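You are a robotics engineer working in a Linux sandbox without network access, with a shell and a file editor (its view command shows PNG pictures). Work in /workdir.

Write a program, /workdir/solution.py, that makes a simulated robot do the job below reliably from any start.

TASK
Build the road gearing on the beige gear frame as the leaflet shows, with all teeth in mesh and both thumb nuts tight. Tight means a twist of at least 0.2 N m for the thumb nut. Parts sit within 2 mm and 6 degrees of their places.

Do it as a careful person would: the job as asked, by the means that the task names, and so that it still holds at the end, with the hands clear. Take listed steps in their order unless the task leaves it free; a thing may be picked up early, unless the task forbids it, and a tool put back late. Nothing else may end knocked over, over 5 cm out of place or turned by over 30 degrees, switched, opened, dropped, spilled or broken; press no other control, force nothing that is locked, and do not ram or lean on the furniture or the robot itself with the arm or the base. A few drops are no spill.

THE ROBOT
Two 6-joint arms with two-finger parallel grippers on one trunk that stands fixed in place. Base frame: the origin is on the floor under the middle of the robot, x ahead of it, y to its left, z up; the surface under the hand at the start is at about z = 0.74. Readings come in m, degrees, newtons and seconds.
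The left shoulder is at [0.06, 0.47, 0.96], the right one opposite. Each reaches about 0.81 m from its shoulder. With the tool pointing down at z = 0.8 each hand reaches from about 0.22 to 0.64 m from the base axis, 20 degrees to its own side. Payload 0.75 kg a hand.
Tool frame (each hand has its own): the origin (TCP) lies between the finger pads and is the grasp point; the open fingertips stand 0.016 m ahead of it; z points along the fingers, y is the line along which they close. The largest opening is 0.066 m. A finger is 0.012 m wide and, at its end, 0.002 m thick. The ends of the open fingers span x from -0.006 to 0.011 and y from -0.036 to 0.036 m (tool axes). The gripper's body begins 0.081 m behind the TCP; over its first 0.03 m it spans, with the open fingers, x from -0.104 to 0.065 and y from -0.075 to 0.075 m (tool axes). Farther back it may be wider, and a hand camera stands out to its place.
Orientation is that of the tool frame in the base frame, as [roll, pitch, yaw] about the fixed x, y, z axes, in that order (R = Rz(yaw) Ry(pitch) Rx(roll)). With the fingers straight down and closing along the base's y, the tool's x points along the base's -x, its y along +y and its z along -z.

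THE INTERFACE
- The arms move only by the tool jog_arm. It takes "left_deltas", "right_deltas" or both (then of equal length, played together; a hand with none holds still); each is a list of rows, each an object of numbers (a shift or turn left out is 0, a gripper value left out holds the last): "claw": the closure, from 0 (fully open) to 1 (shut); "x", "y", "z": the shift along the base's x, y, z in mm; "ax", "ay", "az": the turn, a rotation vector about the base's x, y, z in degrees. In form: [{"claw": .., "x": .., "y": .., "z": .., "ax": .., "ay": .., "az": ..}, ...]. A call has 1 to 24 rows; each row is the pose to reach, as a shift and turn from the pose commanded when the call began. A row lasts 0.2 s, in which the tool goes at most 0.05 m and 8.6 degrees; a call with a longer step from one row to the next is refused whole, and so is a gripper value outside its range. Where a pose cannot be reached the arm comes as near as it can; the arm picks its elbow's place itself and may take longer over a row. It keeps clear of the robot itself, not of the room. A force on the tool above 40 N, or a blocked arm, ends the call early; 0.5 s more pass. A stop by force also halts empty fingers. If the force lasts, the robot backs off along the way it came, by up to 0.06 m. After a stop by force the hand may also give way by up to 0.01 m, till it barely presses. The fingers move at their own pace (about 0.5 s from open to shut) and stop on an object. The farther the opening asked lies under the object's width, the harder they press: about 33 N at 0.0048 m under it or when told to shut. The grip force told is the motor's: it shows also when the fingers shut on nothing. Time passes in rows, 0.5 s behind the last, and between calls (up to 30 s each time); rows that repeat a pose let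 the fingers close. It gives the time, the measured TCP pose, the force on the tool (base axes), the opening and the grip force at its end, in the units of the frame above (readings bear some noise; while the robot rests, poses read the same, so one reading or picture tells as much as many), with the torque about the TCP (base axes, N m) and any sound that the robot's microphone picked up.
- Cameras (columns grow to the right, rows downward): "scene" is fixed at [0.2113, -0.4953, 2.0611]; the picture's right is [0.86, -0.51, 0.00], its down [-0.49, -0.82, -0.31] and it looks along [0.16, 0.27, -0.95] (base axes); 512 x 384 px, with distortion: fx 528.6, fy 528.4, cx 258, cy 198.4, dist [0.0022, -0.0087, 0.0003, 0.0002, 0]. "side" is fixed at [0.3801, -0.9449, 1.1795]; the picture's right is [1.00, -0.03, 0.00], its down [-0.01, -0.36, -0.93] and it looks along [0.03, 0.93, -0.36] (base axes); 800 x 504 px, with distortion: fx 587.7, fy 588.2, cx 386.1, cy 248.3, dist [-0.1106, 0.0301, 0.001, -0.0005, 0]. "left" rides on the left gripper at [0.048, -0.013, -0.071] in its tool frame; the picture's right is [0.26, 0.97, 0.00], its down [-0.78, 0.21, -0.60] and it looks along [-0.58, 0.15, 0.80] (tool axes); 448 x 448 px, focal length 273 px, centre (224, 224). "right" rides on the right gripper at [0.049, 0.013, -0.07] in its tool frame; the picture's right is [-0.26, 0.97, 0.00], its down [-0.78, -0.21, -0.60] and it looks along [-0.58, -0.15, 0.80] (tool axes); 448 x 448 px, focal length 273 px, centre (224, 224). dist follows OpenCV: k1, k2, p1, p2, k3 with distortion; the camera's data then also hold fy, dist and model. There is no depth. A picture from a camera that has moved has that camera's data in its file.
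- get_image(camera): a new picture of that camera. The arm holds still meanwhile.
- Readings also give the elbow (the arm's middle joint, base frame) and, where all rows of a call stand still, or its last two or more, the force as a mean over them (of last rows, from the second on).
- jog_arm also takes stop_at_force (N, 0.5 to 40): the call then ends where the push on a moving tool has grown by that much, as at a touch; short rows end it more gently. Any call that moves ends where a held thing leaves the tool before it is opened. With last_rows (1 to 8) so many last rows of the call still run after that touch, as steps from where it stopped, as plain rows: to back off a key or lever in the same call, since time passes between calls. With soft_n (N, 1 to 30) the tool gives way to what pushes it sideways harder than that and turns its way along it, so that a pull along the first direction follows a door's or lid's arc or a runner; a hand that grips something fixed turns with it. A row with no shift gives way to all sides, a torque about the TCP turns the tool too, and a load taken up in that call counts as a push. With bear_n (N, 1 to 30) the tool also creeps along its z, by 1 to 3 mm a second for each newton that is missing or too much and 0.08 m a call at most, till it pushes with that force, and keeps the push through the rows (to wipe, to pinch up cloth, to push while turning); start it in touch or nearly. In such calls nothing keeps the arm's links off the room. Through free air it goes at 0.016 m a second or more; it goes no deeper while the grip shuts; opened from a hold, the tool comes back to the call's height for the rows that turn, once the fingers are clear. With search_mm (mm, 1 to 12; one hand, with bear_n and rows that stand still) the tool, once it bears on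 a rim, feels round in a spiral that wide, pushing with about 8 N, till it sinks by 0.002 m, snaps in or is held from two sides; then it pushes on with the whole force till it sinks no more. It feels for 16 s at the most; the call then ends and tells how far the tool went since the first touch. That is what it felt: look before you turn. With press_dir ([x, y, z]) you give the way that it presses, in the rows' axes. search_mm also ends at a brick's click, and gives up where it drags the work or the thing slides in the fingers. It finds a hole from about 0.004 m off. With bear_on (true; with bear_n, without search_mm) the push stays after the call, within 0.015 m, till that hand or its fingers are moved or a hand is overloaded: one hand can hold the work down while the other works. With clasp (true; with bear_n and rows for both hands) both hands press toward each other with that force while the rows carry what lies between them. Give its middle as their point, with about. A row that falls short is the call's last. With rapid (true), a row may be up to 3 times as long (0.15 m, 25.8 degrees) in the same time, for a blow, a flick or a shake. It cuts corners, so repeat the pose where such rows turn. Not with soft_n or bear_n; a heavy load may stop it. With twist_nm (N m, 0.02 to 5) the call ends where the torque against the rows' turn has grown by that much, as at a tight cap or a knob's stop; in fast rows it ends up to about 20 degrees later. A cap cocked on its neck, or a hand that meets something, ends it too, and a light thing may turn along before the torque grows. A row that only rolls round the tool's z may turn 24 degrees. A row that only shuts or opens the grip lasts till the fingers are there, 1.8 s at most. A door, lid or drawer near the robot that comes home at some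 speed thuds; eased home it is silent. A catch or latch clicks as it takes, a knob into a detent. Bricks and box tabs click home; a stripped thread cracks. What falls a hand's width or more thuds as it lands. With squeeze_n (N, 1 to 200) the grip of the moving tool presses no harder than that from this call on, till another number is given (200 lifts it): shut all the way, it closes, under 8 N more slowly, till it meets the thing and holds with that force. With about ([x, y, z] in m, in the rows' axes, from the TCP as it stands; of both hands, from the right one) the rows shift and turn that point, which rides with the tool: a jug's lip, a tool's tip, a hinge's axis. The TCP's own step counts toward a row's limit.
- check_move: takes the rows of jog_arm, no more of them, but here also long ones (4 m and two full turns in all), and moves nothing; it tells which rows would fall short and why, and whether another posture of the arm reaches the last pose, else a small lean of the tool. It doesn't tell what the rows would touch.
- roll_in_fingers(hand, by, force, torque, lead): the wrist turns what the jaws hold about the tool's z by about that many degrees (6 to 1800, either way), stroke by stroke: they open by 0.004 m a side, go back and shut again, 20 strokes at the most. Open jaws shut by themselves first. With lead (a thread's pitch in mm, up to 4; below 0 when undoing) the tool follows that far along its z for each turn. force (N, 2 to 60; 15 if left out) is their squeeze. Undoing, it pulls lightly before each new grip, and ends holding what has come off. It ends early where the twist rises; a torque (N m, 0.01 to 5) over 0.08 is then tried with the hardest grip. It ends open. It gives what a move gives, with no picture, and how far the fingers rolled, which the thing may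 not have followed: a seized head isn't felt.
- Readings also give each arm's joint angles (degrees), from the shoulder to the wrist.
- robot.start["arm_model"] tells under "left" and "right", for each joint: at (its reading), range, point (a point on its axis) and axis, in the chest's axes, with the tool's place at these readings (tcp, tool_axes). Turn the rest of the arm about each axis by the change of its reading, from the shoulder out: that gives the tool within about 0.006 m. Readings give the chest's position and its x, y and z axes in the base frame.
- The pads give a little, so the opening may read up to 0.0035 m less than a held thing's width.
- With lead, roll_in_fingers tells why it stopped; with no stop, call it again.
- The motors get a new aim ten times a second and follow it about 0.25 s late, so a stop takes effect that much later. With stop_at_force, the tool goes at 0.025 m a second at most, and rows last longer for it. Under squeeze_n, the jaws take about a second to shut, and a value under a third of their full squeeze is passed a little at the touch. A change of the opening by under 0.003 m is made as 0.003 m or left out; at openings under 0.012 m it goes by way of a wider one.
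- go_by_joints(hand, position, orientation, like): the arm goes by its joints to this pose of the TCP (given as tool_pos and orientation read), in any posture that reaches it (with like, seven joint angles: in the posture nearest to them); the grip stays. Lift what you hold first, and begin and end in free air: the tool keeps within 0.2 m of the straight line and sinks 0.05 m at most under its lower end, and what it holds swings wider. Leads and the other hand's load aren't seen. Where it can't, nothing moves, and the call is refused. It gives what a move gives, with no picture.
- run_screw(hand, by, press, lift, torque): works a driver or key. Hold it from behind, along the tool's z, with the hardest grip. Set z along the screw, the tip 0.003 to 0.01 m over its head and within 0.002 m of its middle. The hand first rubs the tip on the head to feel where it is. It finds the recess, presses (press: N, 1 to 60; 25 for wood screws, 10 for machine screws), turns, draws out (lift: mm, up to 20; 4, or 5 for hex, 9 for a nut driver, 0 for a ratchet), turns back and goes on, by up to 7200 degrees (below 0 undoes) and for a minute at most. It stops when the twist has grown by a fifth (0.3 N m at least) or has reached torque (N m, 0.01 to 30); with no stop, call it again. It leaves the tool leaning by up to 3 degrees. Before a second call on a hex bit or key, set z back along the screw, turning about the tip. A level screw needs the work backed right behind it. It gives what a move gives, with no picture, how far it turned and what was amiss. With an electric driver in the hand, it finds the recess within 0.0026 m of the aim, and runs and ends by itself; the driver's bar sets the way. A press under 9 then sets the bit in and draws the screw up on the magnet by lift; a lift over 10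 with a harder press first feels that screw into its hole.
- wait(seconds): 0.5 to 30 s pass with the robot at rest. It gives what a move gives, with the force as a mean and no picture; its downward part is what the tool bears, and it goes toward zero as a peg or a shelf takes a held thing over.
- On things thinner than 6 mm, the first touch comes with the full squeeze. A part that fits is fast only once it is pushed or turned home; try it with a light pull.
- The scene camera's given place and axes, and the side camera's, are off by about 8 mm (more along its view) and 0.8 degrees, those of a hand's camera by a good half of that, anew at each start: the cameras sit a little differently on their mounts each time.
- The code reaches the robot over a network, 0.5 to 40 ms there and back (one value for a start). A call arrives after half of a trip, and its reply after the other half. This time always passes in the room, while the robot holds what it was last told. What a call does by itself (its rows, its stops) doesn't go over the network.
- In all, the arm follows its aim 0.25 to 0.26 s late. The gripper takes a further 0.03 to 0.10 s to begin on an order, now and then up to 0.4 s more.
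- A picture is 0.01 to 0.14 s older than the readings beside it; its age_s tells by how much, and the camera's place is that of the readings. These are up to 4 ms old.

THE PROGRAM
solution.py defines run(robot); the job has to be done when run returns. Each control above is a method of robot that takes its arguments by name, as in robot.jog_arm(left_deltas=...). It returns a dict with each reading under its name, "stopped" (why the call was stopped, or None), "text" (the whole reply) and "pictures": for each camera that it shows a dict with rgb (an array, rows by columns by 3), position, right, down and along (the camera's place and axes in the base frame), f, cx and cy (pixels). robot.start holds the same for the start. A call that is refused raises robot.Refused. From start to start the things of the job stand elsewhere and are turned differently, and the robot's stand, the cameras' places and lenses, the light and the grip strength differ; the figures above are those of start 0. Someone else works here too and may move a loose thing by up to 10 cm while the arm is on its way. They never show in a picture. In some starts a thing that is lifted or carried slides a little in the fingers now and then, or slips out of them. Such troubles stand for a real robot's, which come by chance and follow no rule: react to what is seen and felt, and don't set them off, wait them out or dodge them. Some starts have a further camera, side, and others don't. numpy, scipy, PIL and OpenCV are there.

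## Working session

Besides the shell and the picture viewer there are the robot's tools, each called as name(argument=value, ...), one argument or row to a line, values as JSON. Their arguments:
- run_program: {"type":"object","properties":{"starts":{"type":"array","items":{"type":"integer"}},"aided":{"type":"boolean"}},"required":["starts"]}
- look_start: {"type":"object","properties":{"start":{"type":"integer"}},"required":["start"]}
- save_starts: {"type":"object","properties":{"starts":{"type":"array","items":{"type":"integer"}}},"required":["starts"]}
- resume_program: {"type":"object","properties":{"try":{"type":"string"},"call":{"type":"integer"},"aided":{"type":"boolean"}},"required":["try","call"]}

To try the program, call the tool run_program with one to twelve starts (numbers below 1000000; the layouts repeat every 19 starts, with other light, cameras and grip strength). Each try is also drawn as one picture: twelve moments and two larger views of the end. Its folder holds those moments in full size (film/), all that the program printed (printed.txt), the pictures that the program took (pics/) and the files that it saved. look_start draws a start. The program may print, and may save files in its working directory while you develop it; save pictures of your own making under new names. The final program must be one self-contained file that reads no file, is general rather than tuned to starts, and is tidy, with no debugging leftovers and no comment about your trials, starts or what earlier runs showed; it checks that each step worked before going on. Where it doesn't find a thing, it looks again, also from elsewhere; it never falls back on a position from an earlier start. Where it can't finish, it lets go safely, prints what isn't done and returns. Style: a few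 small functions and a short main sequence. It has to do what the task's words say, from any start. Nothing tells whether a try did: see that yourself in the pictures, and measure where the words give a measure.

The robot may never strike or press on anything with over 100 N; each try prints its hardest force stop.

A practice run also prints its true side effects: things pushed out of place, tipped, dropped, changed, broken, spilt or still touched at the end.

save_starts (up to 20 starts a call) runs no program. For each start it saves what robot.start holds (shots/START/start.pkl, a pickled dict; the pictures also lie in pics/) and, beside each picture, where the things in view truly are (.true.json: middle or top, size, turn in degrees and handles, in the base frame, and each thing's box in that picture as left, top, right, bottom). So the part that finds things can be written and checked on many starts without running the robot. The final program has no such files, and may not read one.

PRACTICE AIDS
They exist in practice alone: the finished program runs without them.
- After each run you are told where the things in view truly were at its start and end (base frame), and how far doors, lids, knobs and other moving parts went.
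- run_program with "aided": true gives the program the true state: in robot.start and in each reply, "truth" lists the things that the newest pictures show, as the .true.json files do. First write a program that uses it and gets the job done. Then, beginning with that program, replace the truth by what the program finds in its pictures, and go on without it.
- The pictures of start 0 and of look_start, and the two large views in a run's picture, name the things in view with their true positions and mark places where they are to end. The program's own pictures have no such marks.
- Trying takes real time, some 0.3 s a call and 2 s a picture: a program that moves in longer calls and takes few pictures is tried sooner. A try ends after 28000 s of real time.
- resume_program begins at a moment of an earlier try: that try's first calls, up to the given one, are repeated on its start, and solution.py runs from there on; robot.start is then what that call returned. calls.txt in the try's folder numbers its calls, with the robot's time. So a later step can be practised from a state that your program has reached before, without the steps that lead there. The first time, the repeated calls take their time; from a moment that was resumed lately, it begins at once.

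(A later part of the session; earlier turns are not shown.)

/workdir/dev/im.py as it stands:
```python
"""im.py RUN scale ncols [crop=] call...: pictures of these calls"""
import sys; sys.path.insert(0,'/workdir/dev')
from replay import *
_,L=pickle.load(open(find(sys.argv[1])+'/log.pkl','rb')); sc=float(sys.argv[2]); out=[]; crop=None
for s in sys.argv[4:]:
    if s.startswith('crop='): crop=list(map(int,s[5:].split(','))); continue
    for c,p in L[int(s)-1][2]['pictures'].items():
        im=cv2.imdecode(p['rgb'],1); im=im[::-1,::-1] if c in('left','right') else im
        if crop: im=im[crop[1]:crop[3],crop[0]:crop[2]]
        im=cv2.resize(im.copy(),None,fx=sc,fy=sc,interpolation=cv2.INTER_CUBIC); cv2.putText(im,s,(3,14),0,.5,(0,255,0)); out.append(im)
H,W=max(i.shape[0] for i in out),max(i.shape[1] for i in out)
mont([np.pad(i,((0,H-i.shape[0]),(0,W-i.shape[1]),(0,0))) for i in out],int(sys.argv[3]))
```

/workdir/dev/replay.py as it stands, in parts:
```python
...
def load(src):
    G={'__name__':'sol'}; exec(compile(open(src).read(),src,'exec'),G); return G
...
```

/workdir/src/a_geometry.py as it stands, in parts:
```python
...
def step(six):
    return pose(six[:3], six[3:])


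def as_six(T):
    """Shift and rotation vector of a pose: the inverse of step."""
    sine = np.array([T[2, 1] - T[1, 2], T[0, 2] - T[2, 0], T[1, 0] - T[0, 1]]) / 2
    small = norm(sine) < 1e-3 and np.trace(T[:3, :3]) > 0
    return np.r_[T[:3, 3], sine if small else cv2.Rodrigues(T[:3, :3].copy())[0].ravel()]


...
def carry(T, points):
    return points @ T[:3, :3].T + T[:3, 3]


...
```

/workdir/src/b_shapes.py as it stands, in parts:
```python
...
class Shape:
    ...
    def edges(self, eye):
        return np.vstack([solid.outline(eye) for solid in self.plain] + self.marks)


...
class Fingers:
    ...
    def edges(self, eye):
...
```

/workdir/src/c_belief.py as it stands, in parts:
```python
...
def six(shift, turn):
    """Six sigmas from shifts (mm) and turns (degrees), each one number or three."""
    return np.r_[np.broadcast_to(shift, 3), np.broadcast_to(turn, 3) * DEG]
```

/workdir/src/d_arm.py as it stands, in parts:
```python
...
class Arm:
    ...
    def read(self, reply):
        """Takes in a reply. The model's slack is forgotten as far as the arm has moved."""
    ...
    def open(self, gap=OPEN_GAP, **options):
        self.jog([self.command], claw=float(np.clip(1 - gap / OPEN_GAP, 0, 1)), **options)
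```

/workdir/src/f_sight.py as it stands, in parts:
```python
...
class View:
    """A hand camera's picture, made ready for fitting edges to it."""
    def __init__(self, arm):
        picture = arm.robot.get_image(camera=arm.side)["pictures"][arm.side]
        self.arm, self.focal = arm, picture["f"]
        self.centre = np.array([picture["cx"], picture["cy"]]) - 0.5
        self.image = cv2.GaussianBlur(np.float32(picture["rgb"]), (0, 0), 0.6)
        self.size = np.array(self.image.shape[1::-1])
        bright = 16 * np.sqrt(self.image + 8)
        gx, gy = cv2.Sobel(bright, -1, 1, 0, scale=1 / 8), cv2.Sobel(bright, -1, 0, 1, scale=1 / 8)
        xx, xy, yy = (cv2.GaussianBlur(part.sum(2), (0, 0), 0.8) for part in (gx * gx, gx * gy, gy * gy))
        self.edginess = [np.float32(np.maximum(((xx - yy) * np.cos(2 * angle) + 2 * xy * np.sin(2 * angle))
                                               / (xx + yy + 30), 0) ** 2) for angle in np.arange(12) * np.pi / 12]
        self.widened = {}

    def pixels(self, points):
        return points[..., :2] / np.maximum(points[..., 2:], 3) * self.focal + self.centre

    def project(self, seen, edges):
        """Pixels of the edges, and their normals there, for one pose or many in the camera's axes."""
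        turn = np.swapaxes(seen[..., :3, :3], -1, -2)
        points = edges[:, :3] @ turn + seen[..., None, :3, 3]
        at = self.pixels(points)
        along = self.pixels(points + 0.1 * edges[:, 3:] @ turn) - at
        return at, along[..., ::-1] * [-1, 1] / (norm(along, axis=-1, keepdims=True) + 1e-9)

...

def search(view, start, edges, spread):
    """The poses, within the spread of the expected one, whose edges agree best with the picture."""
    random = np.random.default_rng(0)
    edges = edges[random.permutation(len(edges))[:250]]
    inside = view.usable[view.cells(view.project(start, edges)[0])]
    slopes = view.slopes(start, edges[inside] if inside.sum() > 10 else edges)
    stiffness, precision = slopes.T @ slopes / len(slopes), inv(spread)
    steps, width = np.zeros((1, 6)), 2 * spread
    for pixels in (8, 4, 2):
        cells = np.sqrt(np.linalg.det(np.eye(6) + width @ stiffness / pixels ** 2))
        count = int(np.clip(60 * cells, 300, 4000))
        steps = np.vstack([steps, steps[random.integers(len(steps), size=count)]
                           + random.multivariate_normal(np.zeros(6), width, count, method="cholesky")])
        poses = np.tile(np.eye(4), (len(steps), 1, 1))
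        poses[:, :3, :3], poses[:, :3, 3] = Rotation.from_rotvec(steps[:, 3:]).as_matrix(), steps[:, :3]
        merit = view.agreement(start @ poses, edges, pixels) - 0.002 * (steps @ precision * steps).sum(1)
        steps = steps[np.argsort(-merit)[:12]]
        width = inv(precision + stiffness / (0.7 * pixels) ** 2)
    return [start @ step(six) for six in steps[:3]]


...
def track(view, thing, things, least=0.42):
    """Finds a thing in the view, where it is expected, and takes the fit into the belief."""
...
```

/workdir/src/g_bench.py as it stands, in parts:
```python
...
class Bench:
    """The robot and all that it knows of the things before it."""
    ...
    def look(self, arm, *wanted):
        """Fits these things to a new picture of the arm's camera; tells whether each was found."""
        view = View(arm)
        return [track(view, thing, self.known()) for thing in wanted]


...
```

View /workdir/runs/023_start4/film.png

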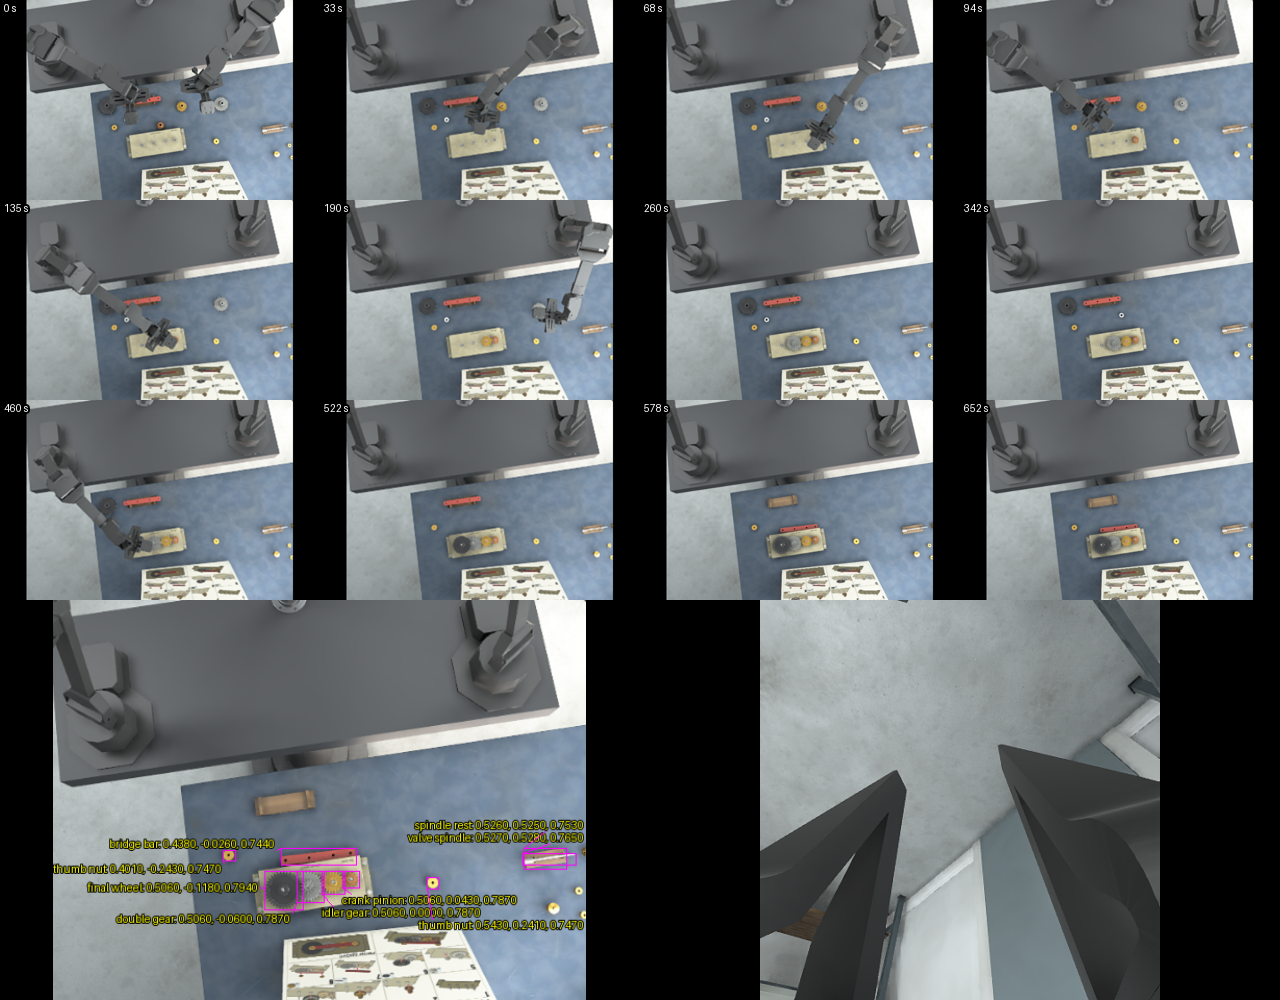

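```bash
cd /workdir && grep -c . runs/023_start8/printed.txt; grep -v '^s[0-9]' runs/023_start8/printed.txt | cut -c1-110; grep -v '^s[0-9]' runs/023_start1/printed.txt | grep -v ^left| cut -c1-110; awk '$1>=196 && $1<=232' v/l4.txt | sed 's/gear [^ ]* y[^ ]* t[0-9]*//; s/bar .*//' 
```

```text
78
crank pinion left 0.3 0 [ 16.  -46.3 -42.8] 48s
try1   1.0,-0.7,-0.4 r-0.4,-0.7 F-6,6,12 M0.00 g20.4 T 506,42,28 y-133 t0
left   0.5,-0.4,-0.1 r-0.1,-0.7 F1,-0,-2 M-0.04 g31.4 T 506,42,28 y-133 t0
idler gear left 1.3 0 [ 27.   25.3 -75.8] 103s
try1   0.6,-0.9,-0.1 r-0.4,-0.8 F-5,7,14 M0.03 g20.4 T 506,-1,28 y-179 t0
left   0.1,0.0,-0.1 r-0.4,-0.3 F1,1,-2 M0.00 g31.2 T 506,0,28 y-179 t0
double gear right 0.3 0 [22.  51.9 42.9] 179s
try1   1.0,-0.3,8.4 r0.4,-0.3 F-8,-7,16 M0.04 g18.4 T 506,-61,36 y-41 t1
try2   0.2,0.2,-0.9 r-0.5,-0.4 F-8,-6,17 M0.01 g18.4 T 506,-60,28 y-46 t0
left   -0.0,0.2,-0.5 r-0.7,-0.6 F0,1,-2 M-0.03 g29.4 T 506,-61,28 y-46 t0
shaft spacer right 1.6 0 [16.  28.  68.7] 243s
Trying again: the shaft spacer is not to be seen in the fingers
shaft spacer right 1.6 0 [16.  54.1 68.7] 315s
Trying again: the shaft spacer is not to be seen in the fingers
shaft spacer right 1.6 0 [16.  54.  68.7] 386s
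try1   0.7,1.0,-0.2 r-1.0,0.9 F-9,-5,16 M-0.11 g20.8 T 506,-118,28 y-150 t0
left   0.8,0.5,-1.2 r-0.2,-1.1 F0,-1,-3 M0.00 g32.8 T 506,-119,28 y-150 t0
final wheel right 0.4 0 [ 8.  42.2 38.8] 439s
try1   0.6,-0.1,-1.5 r0.1,-0.4 F-5,-4,13 M0.02 g25.4 T 506,-118,42 y-38 t0
left   0.8,0.1,-1.6 r-0.3,0.1 F1,1,-3 M-0.05 g36.2 T 506,-118,42 y-38 t0
bridge bar right 1.2 0 [22.  89.3 89.8] 495s
try1   0.4,0.3,-0.4 r0.2,0.9 F-7,-7,12 M-0.14 g21.6 T 507,-38,67 y-90 t0
left   0.3,0.9,-0.8 r0.1,1.6 F1,0,-2 M0.03 g32.6 T 507,-38,67 y-90 t0
thumb nut left 1.3 0 [ 22.  -41.7 -44. ] 561s
try1   1.0,-0.9,-0.6 r-0.0,0.2 F-7,8,13 M-0.01 g25.6 T 506,43,81 y172 t0
left   0.6,-0.6,-0.4 r0.0,0.7 F-0,-1,-3 M-0.02 g37.6 T 506,43,81 y172 t0
thumb nut right 1.2 0 [16.  43.4 38.8] 603s
try1   1.0,0.4,-1.9 r1.0,-1.6 F-7,-4,12 M0.02 g25.6 T 506,-119,81 y147 t0
left   0.6,0.3,-1.6 r0.9,-1.7 F-0,0,-2 M0.01 g37.6 T 506,-119,81 y147 t0
Done: the gearing is built and both thumb nuts are tight.
crank pinion left 0.4 0 [ 22.  -27.3 -36.4] 48s
try1   0.8,-0.5,0.0 r-0.6,-0.6 F-10,8,15 M-0.03 g20.2 T 556,92,28 y109 t0
idler gear left 1.3 0 [ 32.    1.  -85.6] 101s
try1   0.4,-0.5,0.1 r-0.1,-0.2 F-10,9,14 M-0.08 g20.5 T 556,49,28 y175 t0
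double gear left 1.3 0 [ 36.   30.6 -44.7] 159s
try1   -0.1,0.1,0.5 r0.1,0.1 F-12,12,13 M0.04 g18.4 T 556,-11,28 y125 t0
shaft spacer right 2.2 0 [27.  85.1 69.6] 238s
try1   0.6,0.8,0.3 r-1.0,0.6 F-7,-7,14 M0.07 g20.7 T 556,-68,28 y81 t0
final wheel right 0.8 0 [27.  88.8 39.5] 291s
try1   0.6,0.4,0.3 r0.2,0.1 F-8,-7,14 M0.02 g25.5 T 556,-68,42 y-151 t0
bridge bar left 2.9 12 [ 40. -89. -89.] 349s
try1   0.7,-0.7,-0.1 r0.0,1.1 F-6,6,11 M-0.18 g21.6 T 557,11,67 y-90 t0
thumb nut left 1.7 0 [ 22.   25.8 -36.8] 400s
try1   1.0,-0.9,-1.1 r0.3,-0.6 F-5,3,12 M0.00 g25.8 T 556,93,81 y74 t0
Trying again: the thumb nut is no longer where it was
thumb nut right 1.4 0 [27.  21.9 39.5] 457s
try1   1.1,0.8,0.1 r0.1,-0.2 F-7,-6,15 M-0.02 g25.8 T 556,-69,81 y113 t0
Done: the gearing is built and both thumb nuts are tight.
196 jog r 276s n5  375,-183,63 F-0,0,-3 M-0.01 g20.6/20  spacer 372,-177,44 y156 t1 
197 jog r 278s n10  507,-122,137 F-5,-3,-0 M-0.04 g20.6/20  spacer 505,-118,117 y-179 t2 
198 img right  spacer 505,-118,117 y-179 t2 
199 jog r 280s n3  508,-124,119 F6,5,-1 M-0.04 g20.6/20  spacer 507,-120,100 y-175 t1 
200 img right  spacer 507,-120,100 y-175 t1 
201 jog r 282s n8  508,-124,112 F0,1,1 M-0.03 g20.6/19  spacer 506,-119,92 y-175 t1 
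202 jog r 285s n9  507,-125,110 F1,0,1 M-0.03 g20.6/20  spacer 505,-121,91 y-175 t1 
203 jog r 287s n8  508,-124,112 F1,1,2 M-0.01 g20.6/20  spacer 506,-119,93 y-175 t1 
204 jog r 289s n9  508,-126,111 F1,1,1 M-0.02 g20.6/20  spacer 507,-121,92 y-175 t1 
205 jog r 291s n8  505,-124,112 F-0,0,1 M-0.04 g20.6/20  spacer 503,-120,93 y-175 t1 
206 img right  spacer 503,-120,93 y-175 t1 
207 jog r 294s n9  508,-124,111 F-0,1,2 M-0.02 g20.6/20  spacer 506,-120,91 y-175 t1 
208 jog r 296s n9  508,-124,112 F-0,0,1 M-0.03 g20.6/20  spacer 507,-119,92 y-175 t1 
209 jog r 298s n9  507,-126,112 F1,1,1 M-0.02 g20.6/20  spacer 505,-121,93 y-175 t1 
210 jog r 301s n9  507,-124,111 F-0,-0,1 M-0.02 g20.6/20  spacer 505,-119,91 y-175 t1 
211 img right  spacer 505,-119,91 y-175 t1 
212 jog r 302s n3  508,-124,110 F1,1,0 M-0.01 g20.6/20  spacer 506,-119,91 y-175 t1 
213 jog r 304s n4  507,-124,100 F0,0,1 M-0.06 g20.6/20  spacer 506,-120,80 y-175 t1 
214 jog r 305s n3  507,-124,96 F1,1,0 M-0.03 g20.6/20  spacer 505,-119,77 y-175 t1 
215 jog r 306s n3  506,-124,87 F0,0,1 M-0.01 g20.6/20  spacer 504,-120,68 y-175 t1 
216 jog r 307s n3  507,-123,83 F1,1,2 M0.00 g20.6/20  spacer 506,-119,64 y-175 t1 
217 jog r 308s n3  507,-123,77 F2,3,2 M0.04 g20.6/20  spacer 506,-119,58 y-175 t1 
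218 jog r 309s n3  507,-123,74 F1,1,2 M0.04 g20.6/20  spacer 506,-119,54 y-175 t1 
219 jog r 310s n3  507,-123,68 F1,2,1 M-0.04 g20.6/20  spacer 506,-119,48 y-175 t1 
220 jog r 311s n3  507,-123,63 F-0,1,1 M-0.01 g20.6/20  spacer 506,-119,43 y-175 t1 
221 jog r 312s n3  508,-122,63 F-2,-1,2 M-0.03 g20.6/20  spacer 506,-118,43 y-175 t1 
222 jog r 314s n4  508,-122,51 F-1,1,1 M-0.04 g20.6/20  spacer 506,-118,32 y-175 t1 
223 jog r 315s n3  508,-122,51 F-0,-0,1 M-0.04 g20.6/19  spacer 506,-118,32 y-175 t1 
224 jog r 316s n4  508,-122,47 F-5,-4,11 M-0.04 g20.6/20  spacer 506,-118,28 y-175 t0 
225 jog r 318s n4  508,-122,46 F-4,-3,14 M-0.03 g20.9/20  spacer 506,-118,28 y-175 t0 
226 jog r 319s n5  508,-121,45 F-6,-4,15 M0.02 g20.9/21  spacer 506,-118,28 y-175 t0 
227 img right  spacer 506,-118,28 y-175 t0 
228 jog l 320s n1 claw0.40 274,623,289 F2,1,0 M-0.01 g39.4/0  spacer 506,-118,28 y-175 t0 
229 jog r 324s n17  509,-121,121 F-1,0,-3 M0.03 g20.6/20  spacer 507,-118,103 y-174 t1 
230 jog r 327s n10  374,-9,61 F1,1,1 M0.03 g20.6/20  spacer 370,-3,44 y-174 t1 
231 img right  spacer 370,-3,44 y-174 t1 
232 jog r 328s n5  379,-12,22 F-3,-3,1 M-0.05 g20.6/20  spacer 375,-6,4 y-174 t2 
```

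```bash
cd /workdir && python dev/im.py 023_start4 1.1 3 211 227 $(awk '$1>300 && $1<345 && $2=="img" {print $1}' v/l4.txt | tail -n 1)
```

```text
(no output)
```

View /workdir/v/a.png

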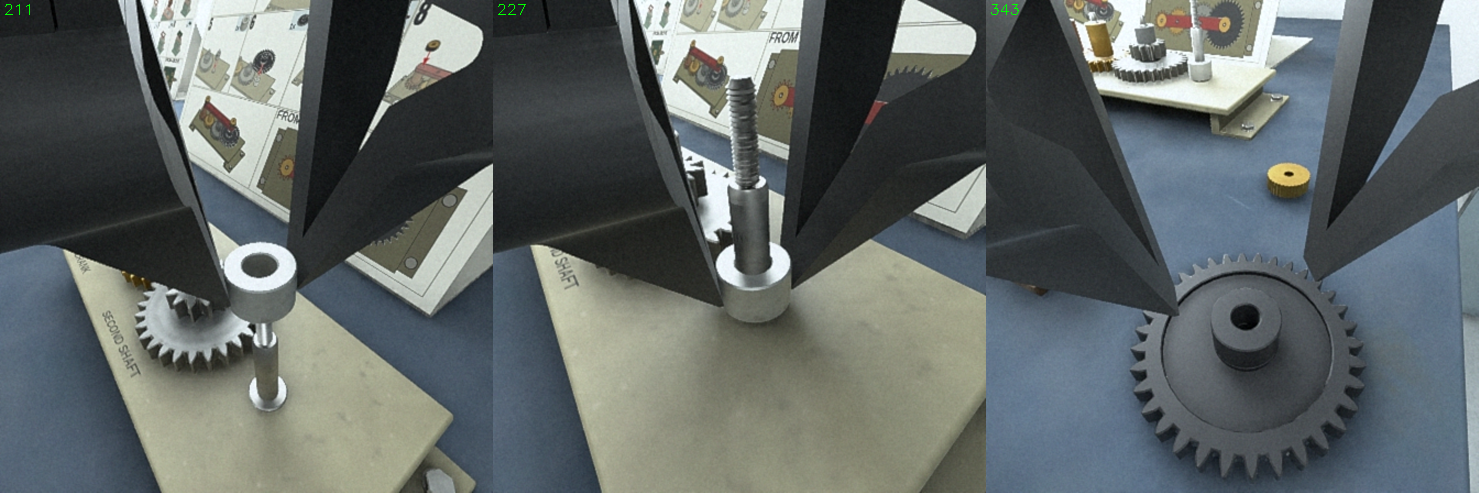

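```bash
cd /workdir && cat > dev/ft.py <<'E'
"""Finger calibration over all recorded first looks."""
import sys,glob,pickle,time
exec(''.join(open(f).read() for f in sorted(glob.glob('/workdir/src/[a-y]_*.py'))))
np.set_printoptions(precision=1, suppress=True, linewidth=200)
res=[]
for n in range(19):
    start=pickle.load(open(f'/workdir/shots/{n}/start.pkl','rb'))
    class R:
        def get_image(s,camera): return start
    R.start=start
    b=Bench(R()); out=[]
    for arm in b.arms:
        rf=refine; last=[]
        def refine(*a,rf=rf): last.append(rf(*a)); return last[-1]
        b.look(arm,arm.fingers); refine=rf
        out.append(' '.join('%.2f'%f[0] for f in last))
    print(n,' | '.join(out))
for run in ('023_start1','023_start3','023_start4','023_start8'):
    start,L=pickle.load(open(f'/workdir/runs/{run}/log.pkl','rb')); out=[]
    for i in range(8,27):
        if L[i][0]!='get_image': continue
        side=L[i][1]['camera']; p=L[i][2]['pictures'][side]
        class R:
            def get_image(s,camera): return {'pictures':{side:dict(p,rgb=cv2.imdecode(p['rgb'],1))}}
        R.start=start; b=Bench(R()); arm=b.arms[side=='right']; arm.read(L[i-1][2])
        rf=refine; last=[]
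        def refine(*a,rf=rf): last.append(rf(*a)); return last[-1]
        b.look(arm,arm.fingers); refine=rf; out.append('%.2f'%max(f[0] for f in last))
    print(run,*out)
E
python dev/ft.py
```

```text
0 0.83 0.88 0.88 | 0.95 0.95 0.95
1 0.82 0.82 0.89 | 0.80 0.88 0.80
2 0.91 0.91 0.91 | 0.92 0.92 0.92
3 0.89 0.90 0.89 | 0.90 0.90 0.90
4 0.89 0.89 0.80 | 0.95 0.95 0.95
5 0.89 0.89 0.86 | 0.94 0.95 0.94
6 0.92 0.92 0.92 | 0.96 0.97 0.96
7 0.96 0.96 0.96 | 0.92 0.92 0.92
8 0.93 0.93 0.93 | 0.81 0.90 0.90
9 0.86 0.86 0.86 | 0.87 0.87 0.72
10 0.85 0.85 0.85 | 0.75 0.75 0.85
11 0.93 0.93 0.93 | 0.82 0.82 0.83
12 0.93 0.94 0.94 | 0.96 0.96 0.96
13 0.92 0.92 0.92 | 0.92 0.92 0.92
14 0.90 0.91 0.90 | 0.64 0.64 0.64
15 0.86 0.86 0.86 | 0.98 0.98 0.98
16 0.92 0.92 0.92 | 0.91 0.91 0.91
17 0.88 0.88 0.88 | 0.86 0.86 0.86
18 0.93 0.93 0.82 | 0.94 0.94 0.94
023_start1 0.90 0.82 0.82 0.90 0.94 0.96 0.81 0.93
023_start3 0.68 0.74 0.80 0.85 0.84 0.82 0.94 0.93
023_start4 0.95 0.88 0.93 0.87 0.88 0.94 0.97 0.93
023_start8 0.88 0.91 0.88 0.89 0.95 0.90 0.92
```

```bash
cd /workdir && python - <<'E'
p='src/f_sight.py'; s=open(p).read()
s=s.replace('''        steps = steps[np.argsort(-merit)[:12]]
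''','''        steps = distinct(steps[np.argsort(-merit)[:300]], stiffness / (0.5 * pixels) ** 2)[:12]
''').replace("return [start @ step(six) for six in steps[:3]]","return [start @ step(guess) for guess in steps[:6]]")
s=s.replace('''def search(view''','''def distinct(steps, metric):
    """The steps that lie farther than 1 from all those kept before them."""
    kept = steps[:1]
    for candidate in steps[1:]:
        if ((kept - candidate) @ metric * (kept - candidate)).sum(1).min() > 1:
            kept = np.vstack([kept, candidate])
    return kept


def search(view''')
open(p,'w').write(s)
E
python dev/ft.py
```

```text
0 0.88 0.82 0.88 0.88 0.83 0.88 | 0.95 0.95 0.95 0.79 0.95 0.95
1 0.82 0.82 0.89 0.82 0.89 0.81 | 0.88 0.80 0.88 0.80 0.88 0.88
2 0.83 0.91 0.91 0.90 0.91 0.90 | 0.92 0.92 0.92 0.92 0.92 0.81
3 0.90 0.89 0.90 0.80 0.90 0.80 | 0.90 0.90 0.90 0.90 0.81 0.90
4 0.89 0.89 0.80 0.77 0.88 0.80 | 0.95 0.95 0.95 0.95 0.64 0.95
5 0.89 0.89 0.89 0.89 0.86 0.62 | 0.95 0.94 0.94 0.95 0.94 0.94
6 0.92 0.92 0.91 0.92 0.92 0.77 | 0.96 0.96 0.96 0.96 0.96 0.96
7 0.96 0.96 0.96 0.96 0.96 0.85 | 0.92 0.92 0.92 0.92 0.92 0.78
8 0.93 0.93 0.93 0.93 0.93 0.93 | 0.90 0.90 0.80 0.80 0.90 0.90
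9 0.86 0.81 0.81 0.68 0.86 0.86 | 0.86 0.87 0.87 0.86 0.71 0.86
10 0.96 0.85 0.85 0.85 0.96 0.85 | 0.76 0.72 0.73 0.75 0.85 0.76
11 0.93 0.93 0.83 0.93 0.93 0.93 | 0.82 0.82 0.83 0.82 0.82 0.82
12 0.94 0.93 0.94 0.93 0.93 0.94 | 0.96 0.96 0.96 0.96 0.96 0.96
13 0.92 0.92 0.92 0.80 0.92 0.92 | 0.92 0.92 0.92 0.92 0.88 0.91
14 0.90 0.90 0.91 0.61 0.60 0.90 | 0.78 0.78 0.79 0.78 0.64 0.64
15 0.78 0.86 0.86 0.86 0.69 0.86 | 0.98 0.98 0.98 0.98 0.98 0.98
16 0.92 0.92 0.75 0.92 0.92 0.73 | 0.91 0.91 0.90 0.91 0.91 0.91
17 0.83 0.88 0.88 0.88 0.88 0.82 | 0.86 0.86 0.86 0.86 0.86 0.86
18 0.93 0.93 0.93 0.93 0.93 0.93 | 0.95 0.94 0.94 0.94 0.94 0.94
023_start1 0.90 0.87 0.82 0.90 0.94 0.96 0.81 0.93
023_start3 0.77 0.75 0.80 0.85 0.84 0.82 0.94 0.93
023_start4 0.95 0.88 0.93 0.87 0.88 0.94 0.97 0.93
023_start8 0.88 0.91 0.88 0.89 0.95 0.90 0.92
```

```bash
cd /workdir && cat > dev/ft2.py <<'E'
import sys,glob,pickle,time
exec(''.join(open(f).read() for f in sorted(glob.glob('/workdir/src/[a-y]_*.py'))))
np.set_printoptions(precision=1, suppress=True, linewidth=200)
ims=[]
for n,side in ((10,0),(1,1),(14,1)):
    start=pickle.load(open(f'/workdir/shots/{n}/start.pkl','rb'))
    class R:
        def get_image(s,camera): return start
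    R.start=start
    b=Bench(R()); arm=b.arms[side]; rf=refine; last=[]; nominal=arm.lens.local
    def refine(*a,rf=rf): last.append(rf(*a)); return last[-1]
    v=View(arm); track(v,arm.fingers,[]); refine=rf
    last.sort(key=lambda f:-f[0]); rgb=start['pictures'][arm.side]['rgb']
    im=cv2.resize(np.uint8(255*(rgb/255.)**.6),None,fx=3,fy=3,interpolation=cv2.INTER_CUBIC)
    for f,c in ((last[0],(255,0,0)),(last[-1],(0,255,0))):
        print(n,'%.2f'%f[0],as_six(inv(nominal)@inv(f[1]))/six(1,1), inv(f[1])[:3,3])
        for p in v.project(f[1],arm.fingers.shape.edges(0))[0]: cv2.circle(im,tuple(((p+.5)*48-8).astype(int).tolist()),16,c,-1,cv2.LINE_AA,4)
    ims.append(im[::-1,::-1][450:950,:])
cv2.imwrite('v/a.png',np.vstack(ims)[...,::-1])
E
python dev/ft2.py
```

```text
10 0.96 [-4.8 -0.2 -8.  -0.2  0.5 -0.6] [ 51.2 -18.  -76.3]
10 0.85 [-0.5 -1.7 -1.5 -0.2 -0.6  0.2] [ 49.7 -13.2 -70.1]
1 0.88 [-2.2  1.5  1.4 -0.3 -0.2 -0.4] [ 46.2   9.7 -71.3]
1 0.80 [ 3.9 -3.5 14.3 -0.3 -1.7  0.7] [ 41.1  14.7 -58.1]
14 0.79 [ 5.7 -7.5 12.9 -0.  -1.9  1. ] [ 44.9  18.4 -57.3]
14 0.64 [ 2.1 -5.8 10.6  0.   0.1 -0.4] [ 45.8  14.9 -60.2]
```

View /workdir/v/a.png

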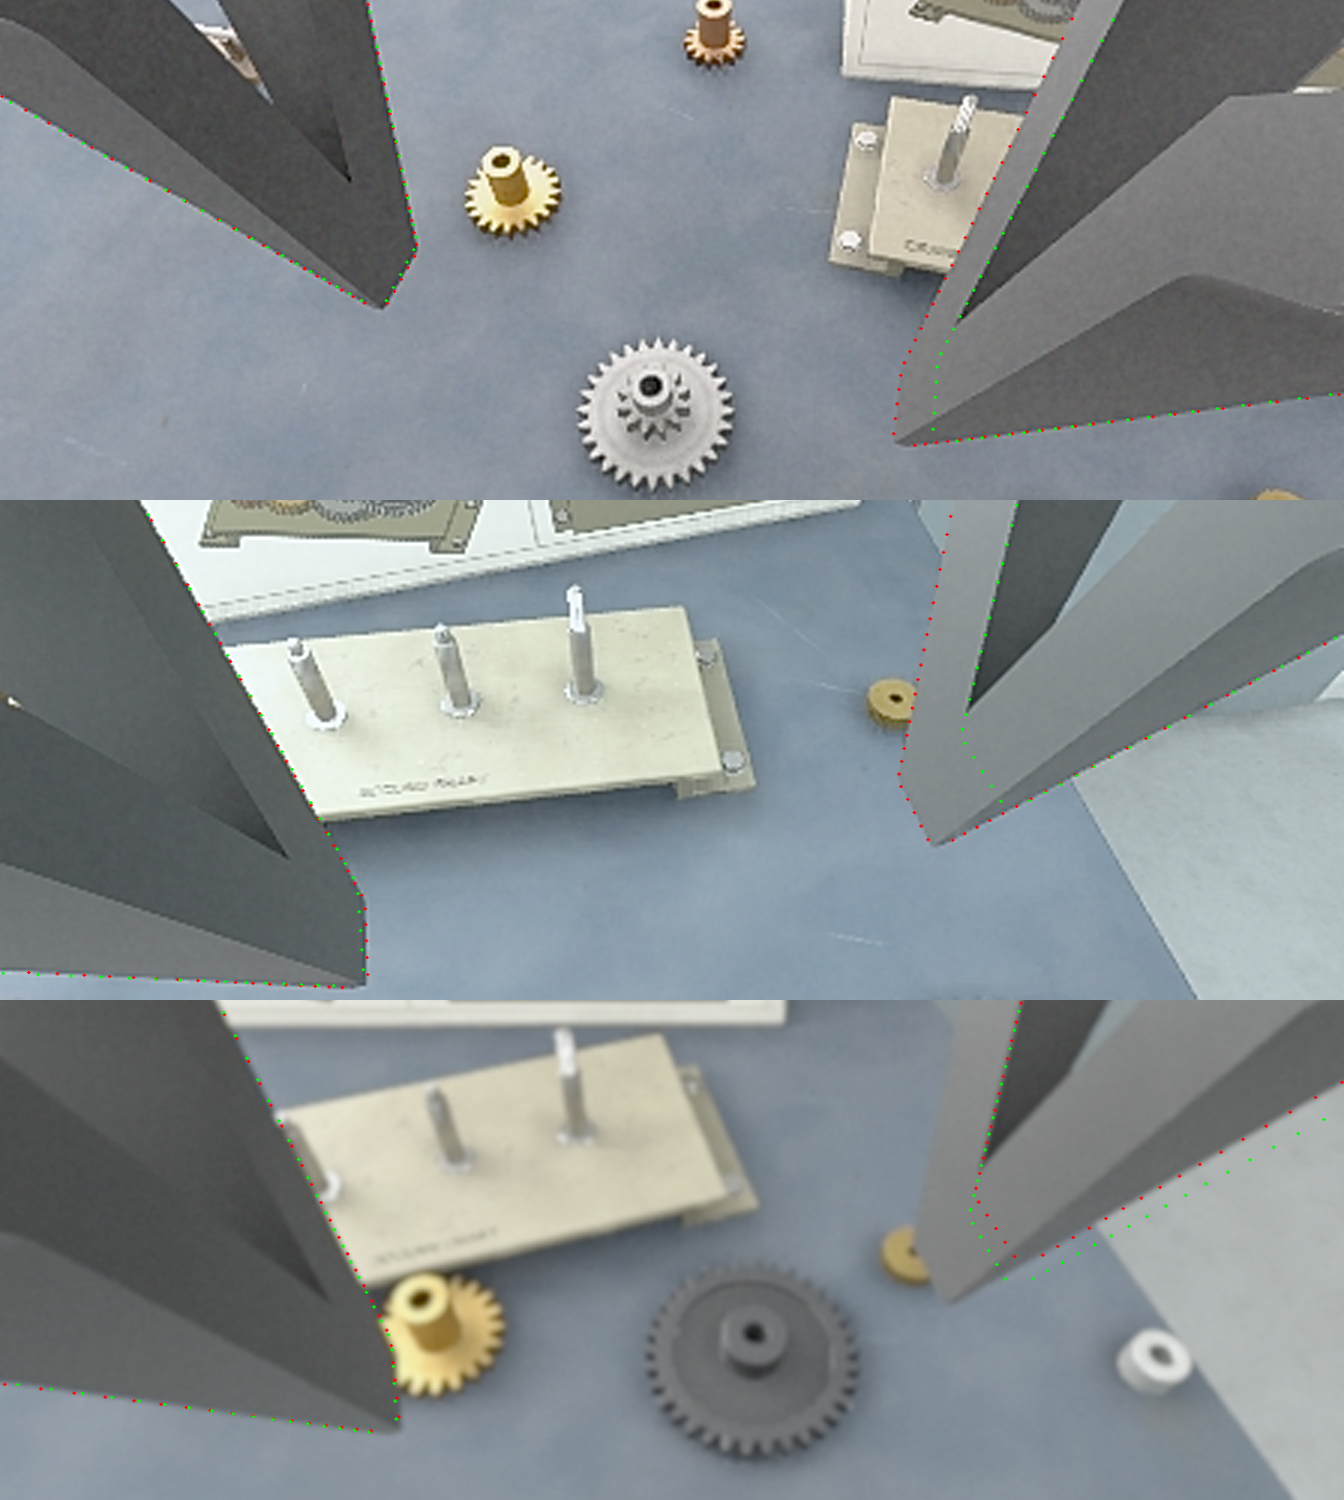

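```bash
cd /workdir && cat > dev/ft3.py <<'E'
import sys,glob,pickle,time
exec(''.join(open(f).read() for f in sorted(glob.glob('/workdir/src/[a-y]_*.py'))))
np.set_printoptions(precision=1, suppress=True, linewidth=200)
X,Z=np.meshgrid(np.arange(-22,22,0.1),np.arange(18,-34,-0.1)[::-1]); acc={}
for n in range(19):
  for side in (0,1):
    start=pickle.load(open(f'/workdir/shots/{n}/start.pkl','rb'))
    class R:
        def get_image(s,camera): return start
    R.start=start
    b=Bench(R()); arm=b.arms[side]; v=View(arm)
    if not track(v,arm.fingers,[],0.89): continue
    for s in (1,-1):
        P=np.stack([X,s*(arm.gap/2+4.5*(16-Z)/46),Z],-1); px=np.float32(v.pixels(carry(inv(arm.lens.local),P)))
        im=cv2.remap(v.image,px,None,cv2.INTER_CUBIC).mean(2); im=np.log(im+8)
        g=np.hypot(cv2.Sobel(im,-1,1,0),cv2.Sobel(im,-1,0,1)); acc.setdefault((side,s),[]).append(np.minimum(g,0.25))
out=[]
for k,g in sorted(acc.items()):
    g=np.mean(g,0); out.append(np.uint8(np.clip(g*1200,0,255)))
    for z in (2,-2,-10,-20,-28):
        row=g[np.argmin(abs(Z[:,0]-z))]; pk=[i for i in range(3,len(row)-3) if row[i]==row[i-3:i+4].max() and row[i]>0.05]
        print(k,z,[(round(X[0,i],1),round(row[i],2)) for i in pk].__repr__().replace('np.float64','').replace('np.float32',''))
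cv2.imwrite('v/a.png',np.hstack(out))
E
python dev/ft3.py
```

```text
(0, -1) 2 [((-21.6), (0.09)), ((-20.9), (0.06)), ((-20.0), (0.08)), ((-19.3), (0.1)), ((-17.3), (0.05)), ((-16.6), (0.06)), ((-15.8), (0.07)), ((-14.4), (0.06)), ((-13.1), (0.05)), ((-12.4), (0.05)), ((-11.3), (0.06)), ((-10.0), (0.12)), ((-9.2), (0.09)), ((-6.1), (0.22)), ((11.7), (0.24)), ((13.9), (0.2)), ((15.3), (0.09)), ((16.0), (0.08)), ((16.7), (0.09)), ((17.8), (0.1)), ((18.6), (0.1)), ((20.2), (0.07)), ((20.8), (0.06)), ((21.4), (0.06))]
(0, -1) -2 [((-19.8), (0.08)), ((-17.9), (0.1)), ((-16.5), (0.07)), ((-15.9), (0.07)), ((-14.7), (0.07)), ((-12.1), (0.07)), ((-10.6), (0.1)), ((-9.8), (0.07)), ((-9.0), (0.07)), ((-7.5), (0.18)), ((2.7), (0.13)), ((12.6), (0.25)), ((15.4), (0.18)), ((16.9), (0.07)), ((17.6), (0.05)), ((19.3), (0.09)), ((20.5), (0.09)), ((21.2), (0.08))]
(0, -1) -10 [((-21.4), (0.12)), ((-20.3), (0.12)), ((-19.0), (0.15)), ((-17.8), (0.11)), ((-17.2), (0.08)), ((-16.6), (0.08)), ((-16.0), (0.08)), ((-15.5), (0.08)), ((-14.5), (0.07)), ((-13.6), (0.09)), ((-12.6), (0.09)), ((-10.5), (0.2)), ((-0.3), (0.25)), ((-0.2), (0.25)), ((-0.1), (0.25)), ((0.0), (0.25)), ((0.1), (0.25)), ((0.2), (0.25)), ((0.3), (0.25)), ((0.4), (0.25)), ((0.5), (0.25)), ((0.6), (0.25)), ((2.2), (0.07)), ((2.9), (0.09)), ((4.1), (0.25)), ((4.2), (0.25)), ((4.3), (0.25)), ((4.4), (0.25)), ((4.5), (0.25)), ((4.6), (0.25)), ((14.1), (0.25)), ((14.2), (0.25)), ((15.7), (0.05)), ((18.2), (0.19)), ((19.9), (0.06)), ((20.4), (0.06)), ((21.3), (0.08))]
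(0, -1) -20 [((-21.1), (0.1)), ((-20.5), (0.09)), ((-19.8), (0.12)), ((-19.4), (0.12)), ((-18.0), (0.1)), ((-17.3), (0.1)), ((-16.8), (0.1)), ((-16.2), (0.12)), ((-15.2), (0.11)), ((-13.9), (0.24)), ((-3.8), (0.25)), ((-3.7), (0.25)), ((-3.6), (0.25)), ((-3.5), (0.25)), ((-3.4), (0.25)), ((-3.3), (0.25)), ((-3.2), (0.25)), ((-3.1), (0.25)), ((-3.0), (0.25)), ((-1.2), (0.07)), ((-0.3), (0.08)), ((0.4), (0.06)), ((1.1), (0.05)), ((1.9), (0.06)), ((3.4), (0.08)), ((4.2), (0.08)), ((4.9), (0.06)), ((6.2), (0.25)), ((6.3), (0.25)), ((6.4), (0.25)), ((6.5), (0.25)), ((6.6), (0.25)), ((6.7), (0.25)), ((16.1), (0.25)), ((16.2), (0.25)), ((17.9), (0.1)), ((19.1), (0.08)), ((19.9), (0.11)), ((20.7), (0.11))]
(0, -1) -28 [((-21.2), (0.08)), ((-19.3), (0.15)), ((-18.3), (0.14)), ((-17.9), (0.13)), ((-16.7), (0.23)), ((-6.6), (0.25)), ((-6.5), (0.25)), ((-6.4), (0.25)), ((-6.3), (0.25)), ((-6.2), (0.25)), ((-6.1), (0.25)), ((-6.0), (0.25)), ((-5.9), (0.25)), ((-5.8), (0.25)), ((-3.9), (0.07)), ((-2.8), (0.07)), ((-2.2), (0.07)), ((-1.2), (0.07)), ((-0.4), (0.07)), ((0.5), (0.08)), ((1.3), (0.07)), ((2.3), (0.08)), ((3.2), (0.08)), ((3.7), (0.09)), ((4.5), (0.1)), ((5.4), (0.08)), ((6.4), (0.07)), ((7.9), (0.25)), ((15.3), (0.06)), ((16.1), (0.05)), ((16.5), (0.06)), ((17.7), (0.19)), ((17.8), (0.19)), ((17.9), (0.19)), ((18.8), (0.07)), ((19.4), (0.08)), ((21.1), (0.08))]
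(0, 1) 2 [((-6.5), (0.25)), ((-6.4), (0.25)), ((-6.3), (0.25)), ((-6.2), (0.25)), ((-6.1), (0.25)), ((-6.0), (0.25)), ((-5.9), (0.25)), ((-5.8), (0.25)), ((-5.7), (0.25)), ((-1.9), (0.05)), ((-1.5), (0.05)), ((1.5), (0.06)), ((3.5), (0.05)), ((4.8), (0.06)), ((5.5), (0.05)), ((8.9), (0.05)), ((9.7), (0.06)), ((11.4), (0.25)), ((11.5), (0.25)), ((13.1), (0.25))]
(0, 1) -2 [((-9.7), (0.06)), ((-8.8), (0.06)), ((-7.9), (0.25)), ((-7.8), (0.25)), ((-7.7), (0.25)), ((-7.6), (0.25)), ((-7.5), (0.25)), ((-7.4), (0.25)), ((-7.3), (0.25)), ((-7.2), (0.25)), ((-7.1), (0.25)), ((-4.0), (0.05)), ((-3.6), (0.05)), ((2.4), (0.22)), ((3.7), (0.05)), ((4.3), (0.06)), ((5.6), (0.06)), ((6.1), (0.06)), ((7.2), (0.05)), ((7.9), (0.05)), ((9.8), (0.06)), ((10.8), (0.06)), ((12.1), (0.25)), ((12.2), (0.25)), ((12.3), (0.25)), ((12.4), (0.25)), ((14.2), (0.24))]
(0, 1) -10 [((-17.2), (0.05)), ((-13.4), (0.06)), ((-10.6), (0.25)), ((-10.5), (0.25)), ((-10.4), (0.25)), ((-10.3), (0.25)), ((-10.2), (0.25)), ((-10.1), (0.25)), ((-10.0), (0.25)), ((-4.8), (0.06)), ((-4.4), (0.06)), ((-3.8), (0.06)), ((-2.9), (0.07)), ((-2.2), (0.05)), ((-0.4), (0.24)), ((0.9), (0.1)), ((1.4), (0.1)), ((2.8), (0.11)), ((4.2), (0.24)), ((5.5), (0.07)), ((6.0), (0.07)), ((6.6), (0.07)), ((7.0), (0.06)), ((7.5), (0.07)), ((9.2), (0.07)), ((10.3), (0.06)), ((10.9), (0.07)), ((11.6), (0.06)), ((12.3), (0.06)), ((12.9), (0.07)), ((13.7), (0.25)), ((13.8), (0.25)), ((13.9), (0.25)), ((14.0), (0.25)), ((16.4), (0.22))]
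(0, 1) -20 [((-21.0), (0.08)), ((-19.4), (0.06)), ((-18.5), (0.06)), ((-17.9), (0.05)), ((-15.8), (0.06)), ((-14.3), (0.25)), ((-14.2), (0.25)), ((-14.1), (0.25)), ((-14.0), (0.25)), ((-13.9), (0.25)), ((-13.8), (0.25)), ((-13.7), (0.25)), ((-13.6), (0.25)), ((-13.5), (0.25)), ((-13.3), (0.25)), ((-11.3), (0.07)), ((-8.7), (0.07)), ((-7.5), (0.07)), ((-6.1), (0.07)), ((-5.3), (0.07)), ((-3.9), (0.13)), ((-2.3), (0.06)), ((-0.9), (0.07)), ((0.8), (0.06)), ((1.4), (0.06)), ((1.9), (0.06)), ((3.3), (0.07)), ((5.0), (0.24)), ((6.0), (0.25)), ((6.1), (0.25)), ((6.2), (0.25)), ((6.3), (0.25)), ((6.4), (0.25)), ((6.5), (0.25)), ((8.1), (0.08)), ((8.5), (0.07)), ((9.0), (0.09)), ((9.8), (0.07)), ((10.4), (0.08)), ((11.0), (0.08)), ((11.6), (0.07)), ((12.4), (0.09)), ((13.1), (0.07)), ((13.6), (0.08)), ((14.1), (0.09)), ((15.7), (0.25)), ((15.8), (0.25)), ((15.9), (0.25)), ((16.0), (0.25)), ((17.2), (0.06)), ((17.6), (0.07)), ((19.4), (0.2))]
(0, 1) -28 [((-21.1), (0.07)), ((-20.1), (0.09)), ((-19.4), (0.09)), ((-18.6), (0.09)), ((-17.1), (0.25)), ((-17.0), (0.25)), ((-16.9), (0.25)), ((-16.8), (0.25)), ((-13.4), (0.07)), ((-12.6), (0.06)), ((-11.8), (0.08)), ((-9.9), (0.07)), ((-9.1), (0.07)), ((-8.3), (0.06)), ((-6.8), (0.18)), ((-5.8), (0.05)), ((-5.1), (0.06)), ((-4.6), (0.06)), ((-3.6), (0.07)), ((-2.5), (0.05)), ((-1.9), (0.07)), ((-0.9), (0.07)), ((0.1), (0.07)), ((0.9), (0.06)), ((1.6), (0.06)), ((2.5), (0.06)), ((4.6), (0.22)), ((5.5), (0.15)), ((6.7), (0.14)), ((7.6), (0.25)), ((7.7), (0.25)), ((7.8), (0.25)), ((7.9), (0.25)), ((8.0), (0.25)), ((10.3), (0.08)), ((11.0), (0.09)), ((11.8), (0.1)), ((12.7), (0.12)), ((14.4), (0.08)), ((15.7), (0.13)), ((16.4), (0.11)), ((17.2), (0.21)), ((17.3), (0.21)), ((17.4), (0.21)), ((17.5), (0.21)), ((18.2), (0.05)), ((20.3), (0.09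))]
(1, -1) 2 [((-7.7), (0.06)), ((-6.2), (0.18)), ((11.6), (0.19)), ((13.3), (0.25))]
(1, -1) -2 [((-7.5), (0.18)), ((2.3), (0.2)), ((2.7), (0.21)), ((12.4), (0.2)), ((14.5), (0.23))]
(1, -1) -10 [((-10.3), (0.19)), ((-0.5), (0.25)), ((-0.4), (0.25)), ((-0.3), (0.25)), ((-0.2), (0.25)), ((-0.1), (0.25)), ((0.0), (0.25)), ((0.1), (0.25)), ((0.2), (0.25)), ((0.3), (0.25)), ((1.7), (0.07)), ((2.7), (0.07)), ((3.9), (0.25)), ((4.0), (0.25)), ((4.1), (0.25)), ((4.2), (0.25)), ((4.3), (0.25)), ((4.4), (0.25)), ((4.5), (0.25)), ((13.9), (0.22)), ((16.5), (0.19)), ((16.9), (0.2))]
(1, -1) -20 [((-13.8), (0.15)), ((-4.1), (0.25)), ((-4.0), (0.25)), ((-3.9), (0.25)), ((-3.8), (0.25)), ((-3.7), (0.25)), ((-3.6), (0.25)), ((-3.5), (0.25)), ((-3.4), (0.25)), ((-1.9), (0.06)), ((2.5), (0.06)), ((3.3), (0.06)), ((6.2), (0.24)), ((15.9), (0.24)), ((19.4), (0.17))]
(1, -1) -28 [((-16.8), (0.12)), ((-6.9), (0.25)), ((-6.8), (0.25)), ((-6.7), (0.25)), ((-6.6), (0.25)), ((-6.5), (0.25)), ((-6.4), (0.25)), ((-6.3), (0.25)), ((-1.4), (0.06)), ((1.6), (0.05)), ((3.2), (0.05)), ((4.7), (0.18)), ((7.8), (0.24)), ((17.4), (0.25)), ((17.5), (0.25)), ((19.3), (0.05))]
(1, 1) 2 [((-19.6), (0.06)), ((-18.8), (0.07)), ((-18.0), (0.09)), ((-17.4), (0.1)), ((-16.3), (0.09)), ((-15.2), (0.09)), ((-14.6), (0.08)), ((-13.9), (0.09)), ((-12.9), (0.1)), ((-11.3), (0.08)), ((-10.4), (0.05)), ((-8.2), (0.09)), ((-6.2), (0.24)), ((11.8), (0.21)), ((13.9), (0.18)), ((14.4), (0.15)), ((15.9), (0.08)), ((16.4), (0.09)), ((17.2), (0.09)), ((17.9), (0.11)), ((18.8), (0.1)), ((20.3), (0.11)), ((21.6), (0.1))]
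(1, 1) -2 [((-18.8), (0.16)), ((-14.9), (0.06)), ((-13.4), (0.08)), ((-11.6), (0.09)), ((-10.5), (0.09)), ((-9.7), (0.1)), ((-8.0), (0.24)), ((-7.5), (0.24)), ((2.5), (0.12)), ((12.5), (0.22)), ((15.1), (0.16)), ((15.9), (0.15)), ((17.5), (0.1)), ((18.3), (0.09)), ((19.4), (0.1)), ((20.2), (0.11)), ((21.2), (0.1))]
(1, 1) -10 [((-21.5), (0.1)), ((-20.5), (0.13)), ((-19.8), (0.11)), ((-19.0), (0.09)), ((-17.8), (0.11)), ((-16.6), (0.09)), ((-13.6), (0.13)), ((-12.7), (0.11)), ((-10.8), (0.25)), ((-10.7), (0.25)), ((-10.6), (0.25)), ((-10.5), (0.25)), ((-10.4), (0.25)), ((-10.3), (0.25)), ((0.1), (0.23)), ((2.0), (0.07)), ((2.8), (0.08)), ((4.3), (0.25)), ((4.4), (0.25)), ((4.5), (0.25)), ((14.1), (0.23)), ((17.3), (0.12)), ((18.6), (0.12)), ((19.3), (0.1)), ((20.2), (0.09)), ((21.5), (0.1))]
(1, 1) -20 [((-21.0), (0.15)), ((-20.6), (0.14)), ((-19.8), (0.14)), ((-18.6), (0.09)), ((-18.1), (0.1)), ((-17.4), (0.11)), ((-15.8), (0.13)), ((-14.2), (0.25)), ((-14.1), (0.25)), ((-14.0), (0.25)), ((-13.9), (0.25)), ((-13.8), (0.25)), ((-13.7), (0.25)), ((-13.6), (0.25)), ((-13.5), (0.25)), ((-7.0), (0.05)), ((-3.7), (0.1)), ((-2.2), (0.06)), ((-1.3), (0.06)), ((-0.7), (0.07)), ((0.1), (0.06)), ((0.9), (0.05)), ((2.1), (0.06)), ((3.7), (0.06)), ((6.5), (0.18)), ((8.3), (0.06)), ((9.2), (0.06)), ((10.4), (0.06)), ((11.0), (0.06)), ((11.5), (0.05)), ((11.9), (0.05)), ((13.1), (0.06)), ((14.5), (0.05)), ((16.2), (0.24)), ((19.2), (0.05)), ((20.6), (0.12))]
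(1, 1) -28 [((-21.7), (0.16)), ((-20.6), (0.09)), ((-20.2), (0.1)), ((-19.1), (0.11)), ((-18.3), (0.14)), ((-17.2), (0.25)), ((-17.1), (0.25)), ((-17.0), (0.25)), ((-16.9), (0.25)), ((-16.8), (0.25)), ((-16.7), (0.25)), ((-16.6), (0.25)), ((-16.5), (0.25)), ((-16.4), (0.25)), ((-16.3), (0.25)), ((-16.2), (0.25)), ((-14.2), (0.05)), ((-12.8), (0.06)), ((-8.9), (0.05)), ((-8.4), (0.05)), ((-7.3), (0.07)), ((-6.5), (0.08)), ((-4.5), (0.06)), ((-3.8), (0.05)), ((-2.8), (0.07)), ((-2.1), (0.06)), ((-1.2), (0.06)), ((0.9), (0.06)), ((1.8), (0.06)), ((3.9), (0.08)), ((4.5), (0.07)), ((5.8), (0.07)), ((6.4), (0.08)), ((8.1), (0.11)), ((9.4), (0.05)), ((10.5), (0.06)), ((11.3), (0.05)), ((12.3), (0.06)), ((12.8), (0.06)), ((13.5), (0.07)), ((14.0), (0.07)), ((14.8), (0.07)), ((16.1), (0.06)), ((17.8), (0.23)), ((19.0), (0.07)), ((19.5), (0.06)), ((20.4), (0.06))]/workdir/dev/ft3.py:15: RuntimeWarning: invalid value encountered in log
  im=cv2.remap(v.image,px,None,cv2.INTER_CUBIC).mean(2); im=np.log(im+8)
/workdir/dev/ft3.py:19: RuntimeWarning: invalid value encountered in cast
  g=np.mean(g,0); out.append(np.uint8(np.clip(g*1200,0,255)))
```

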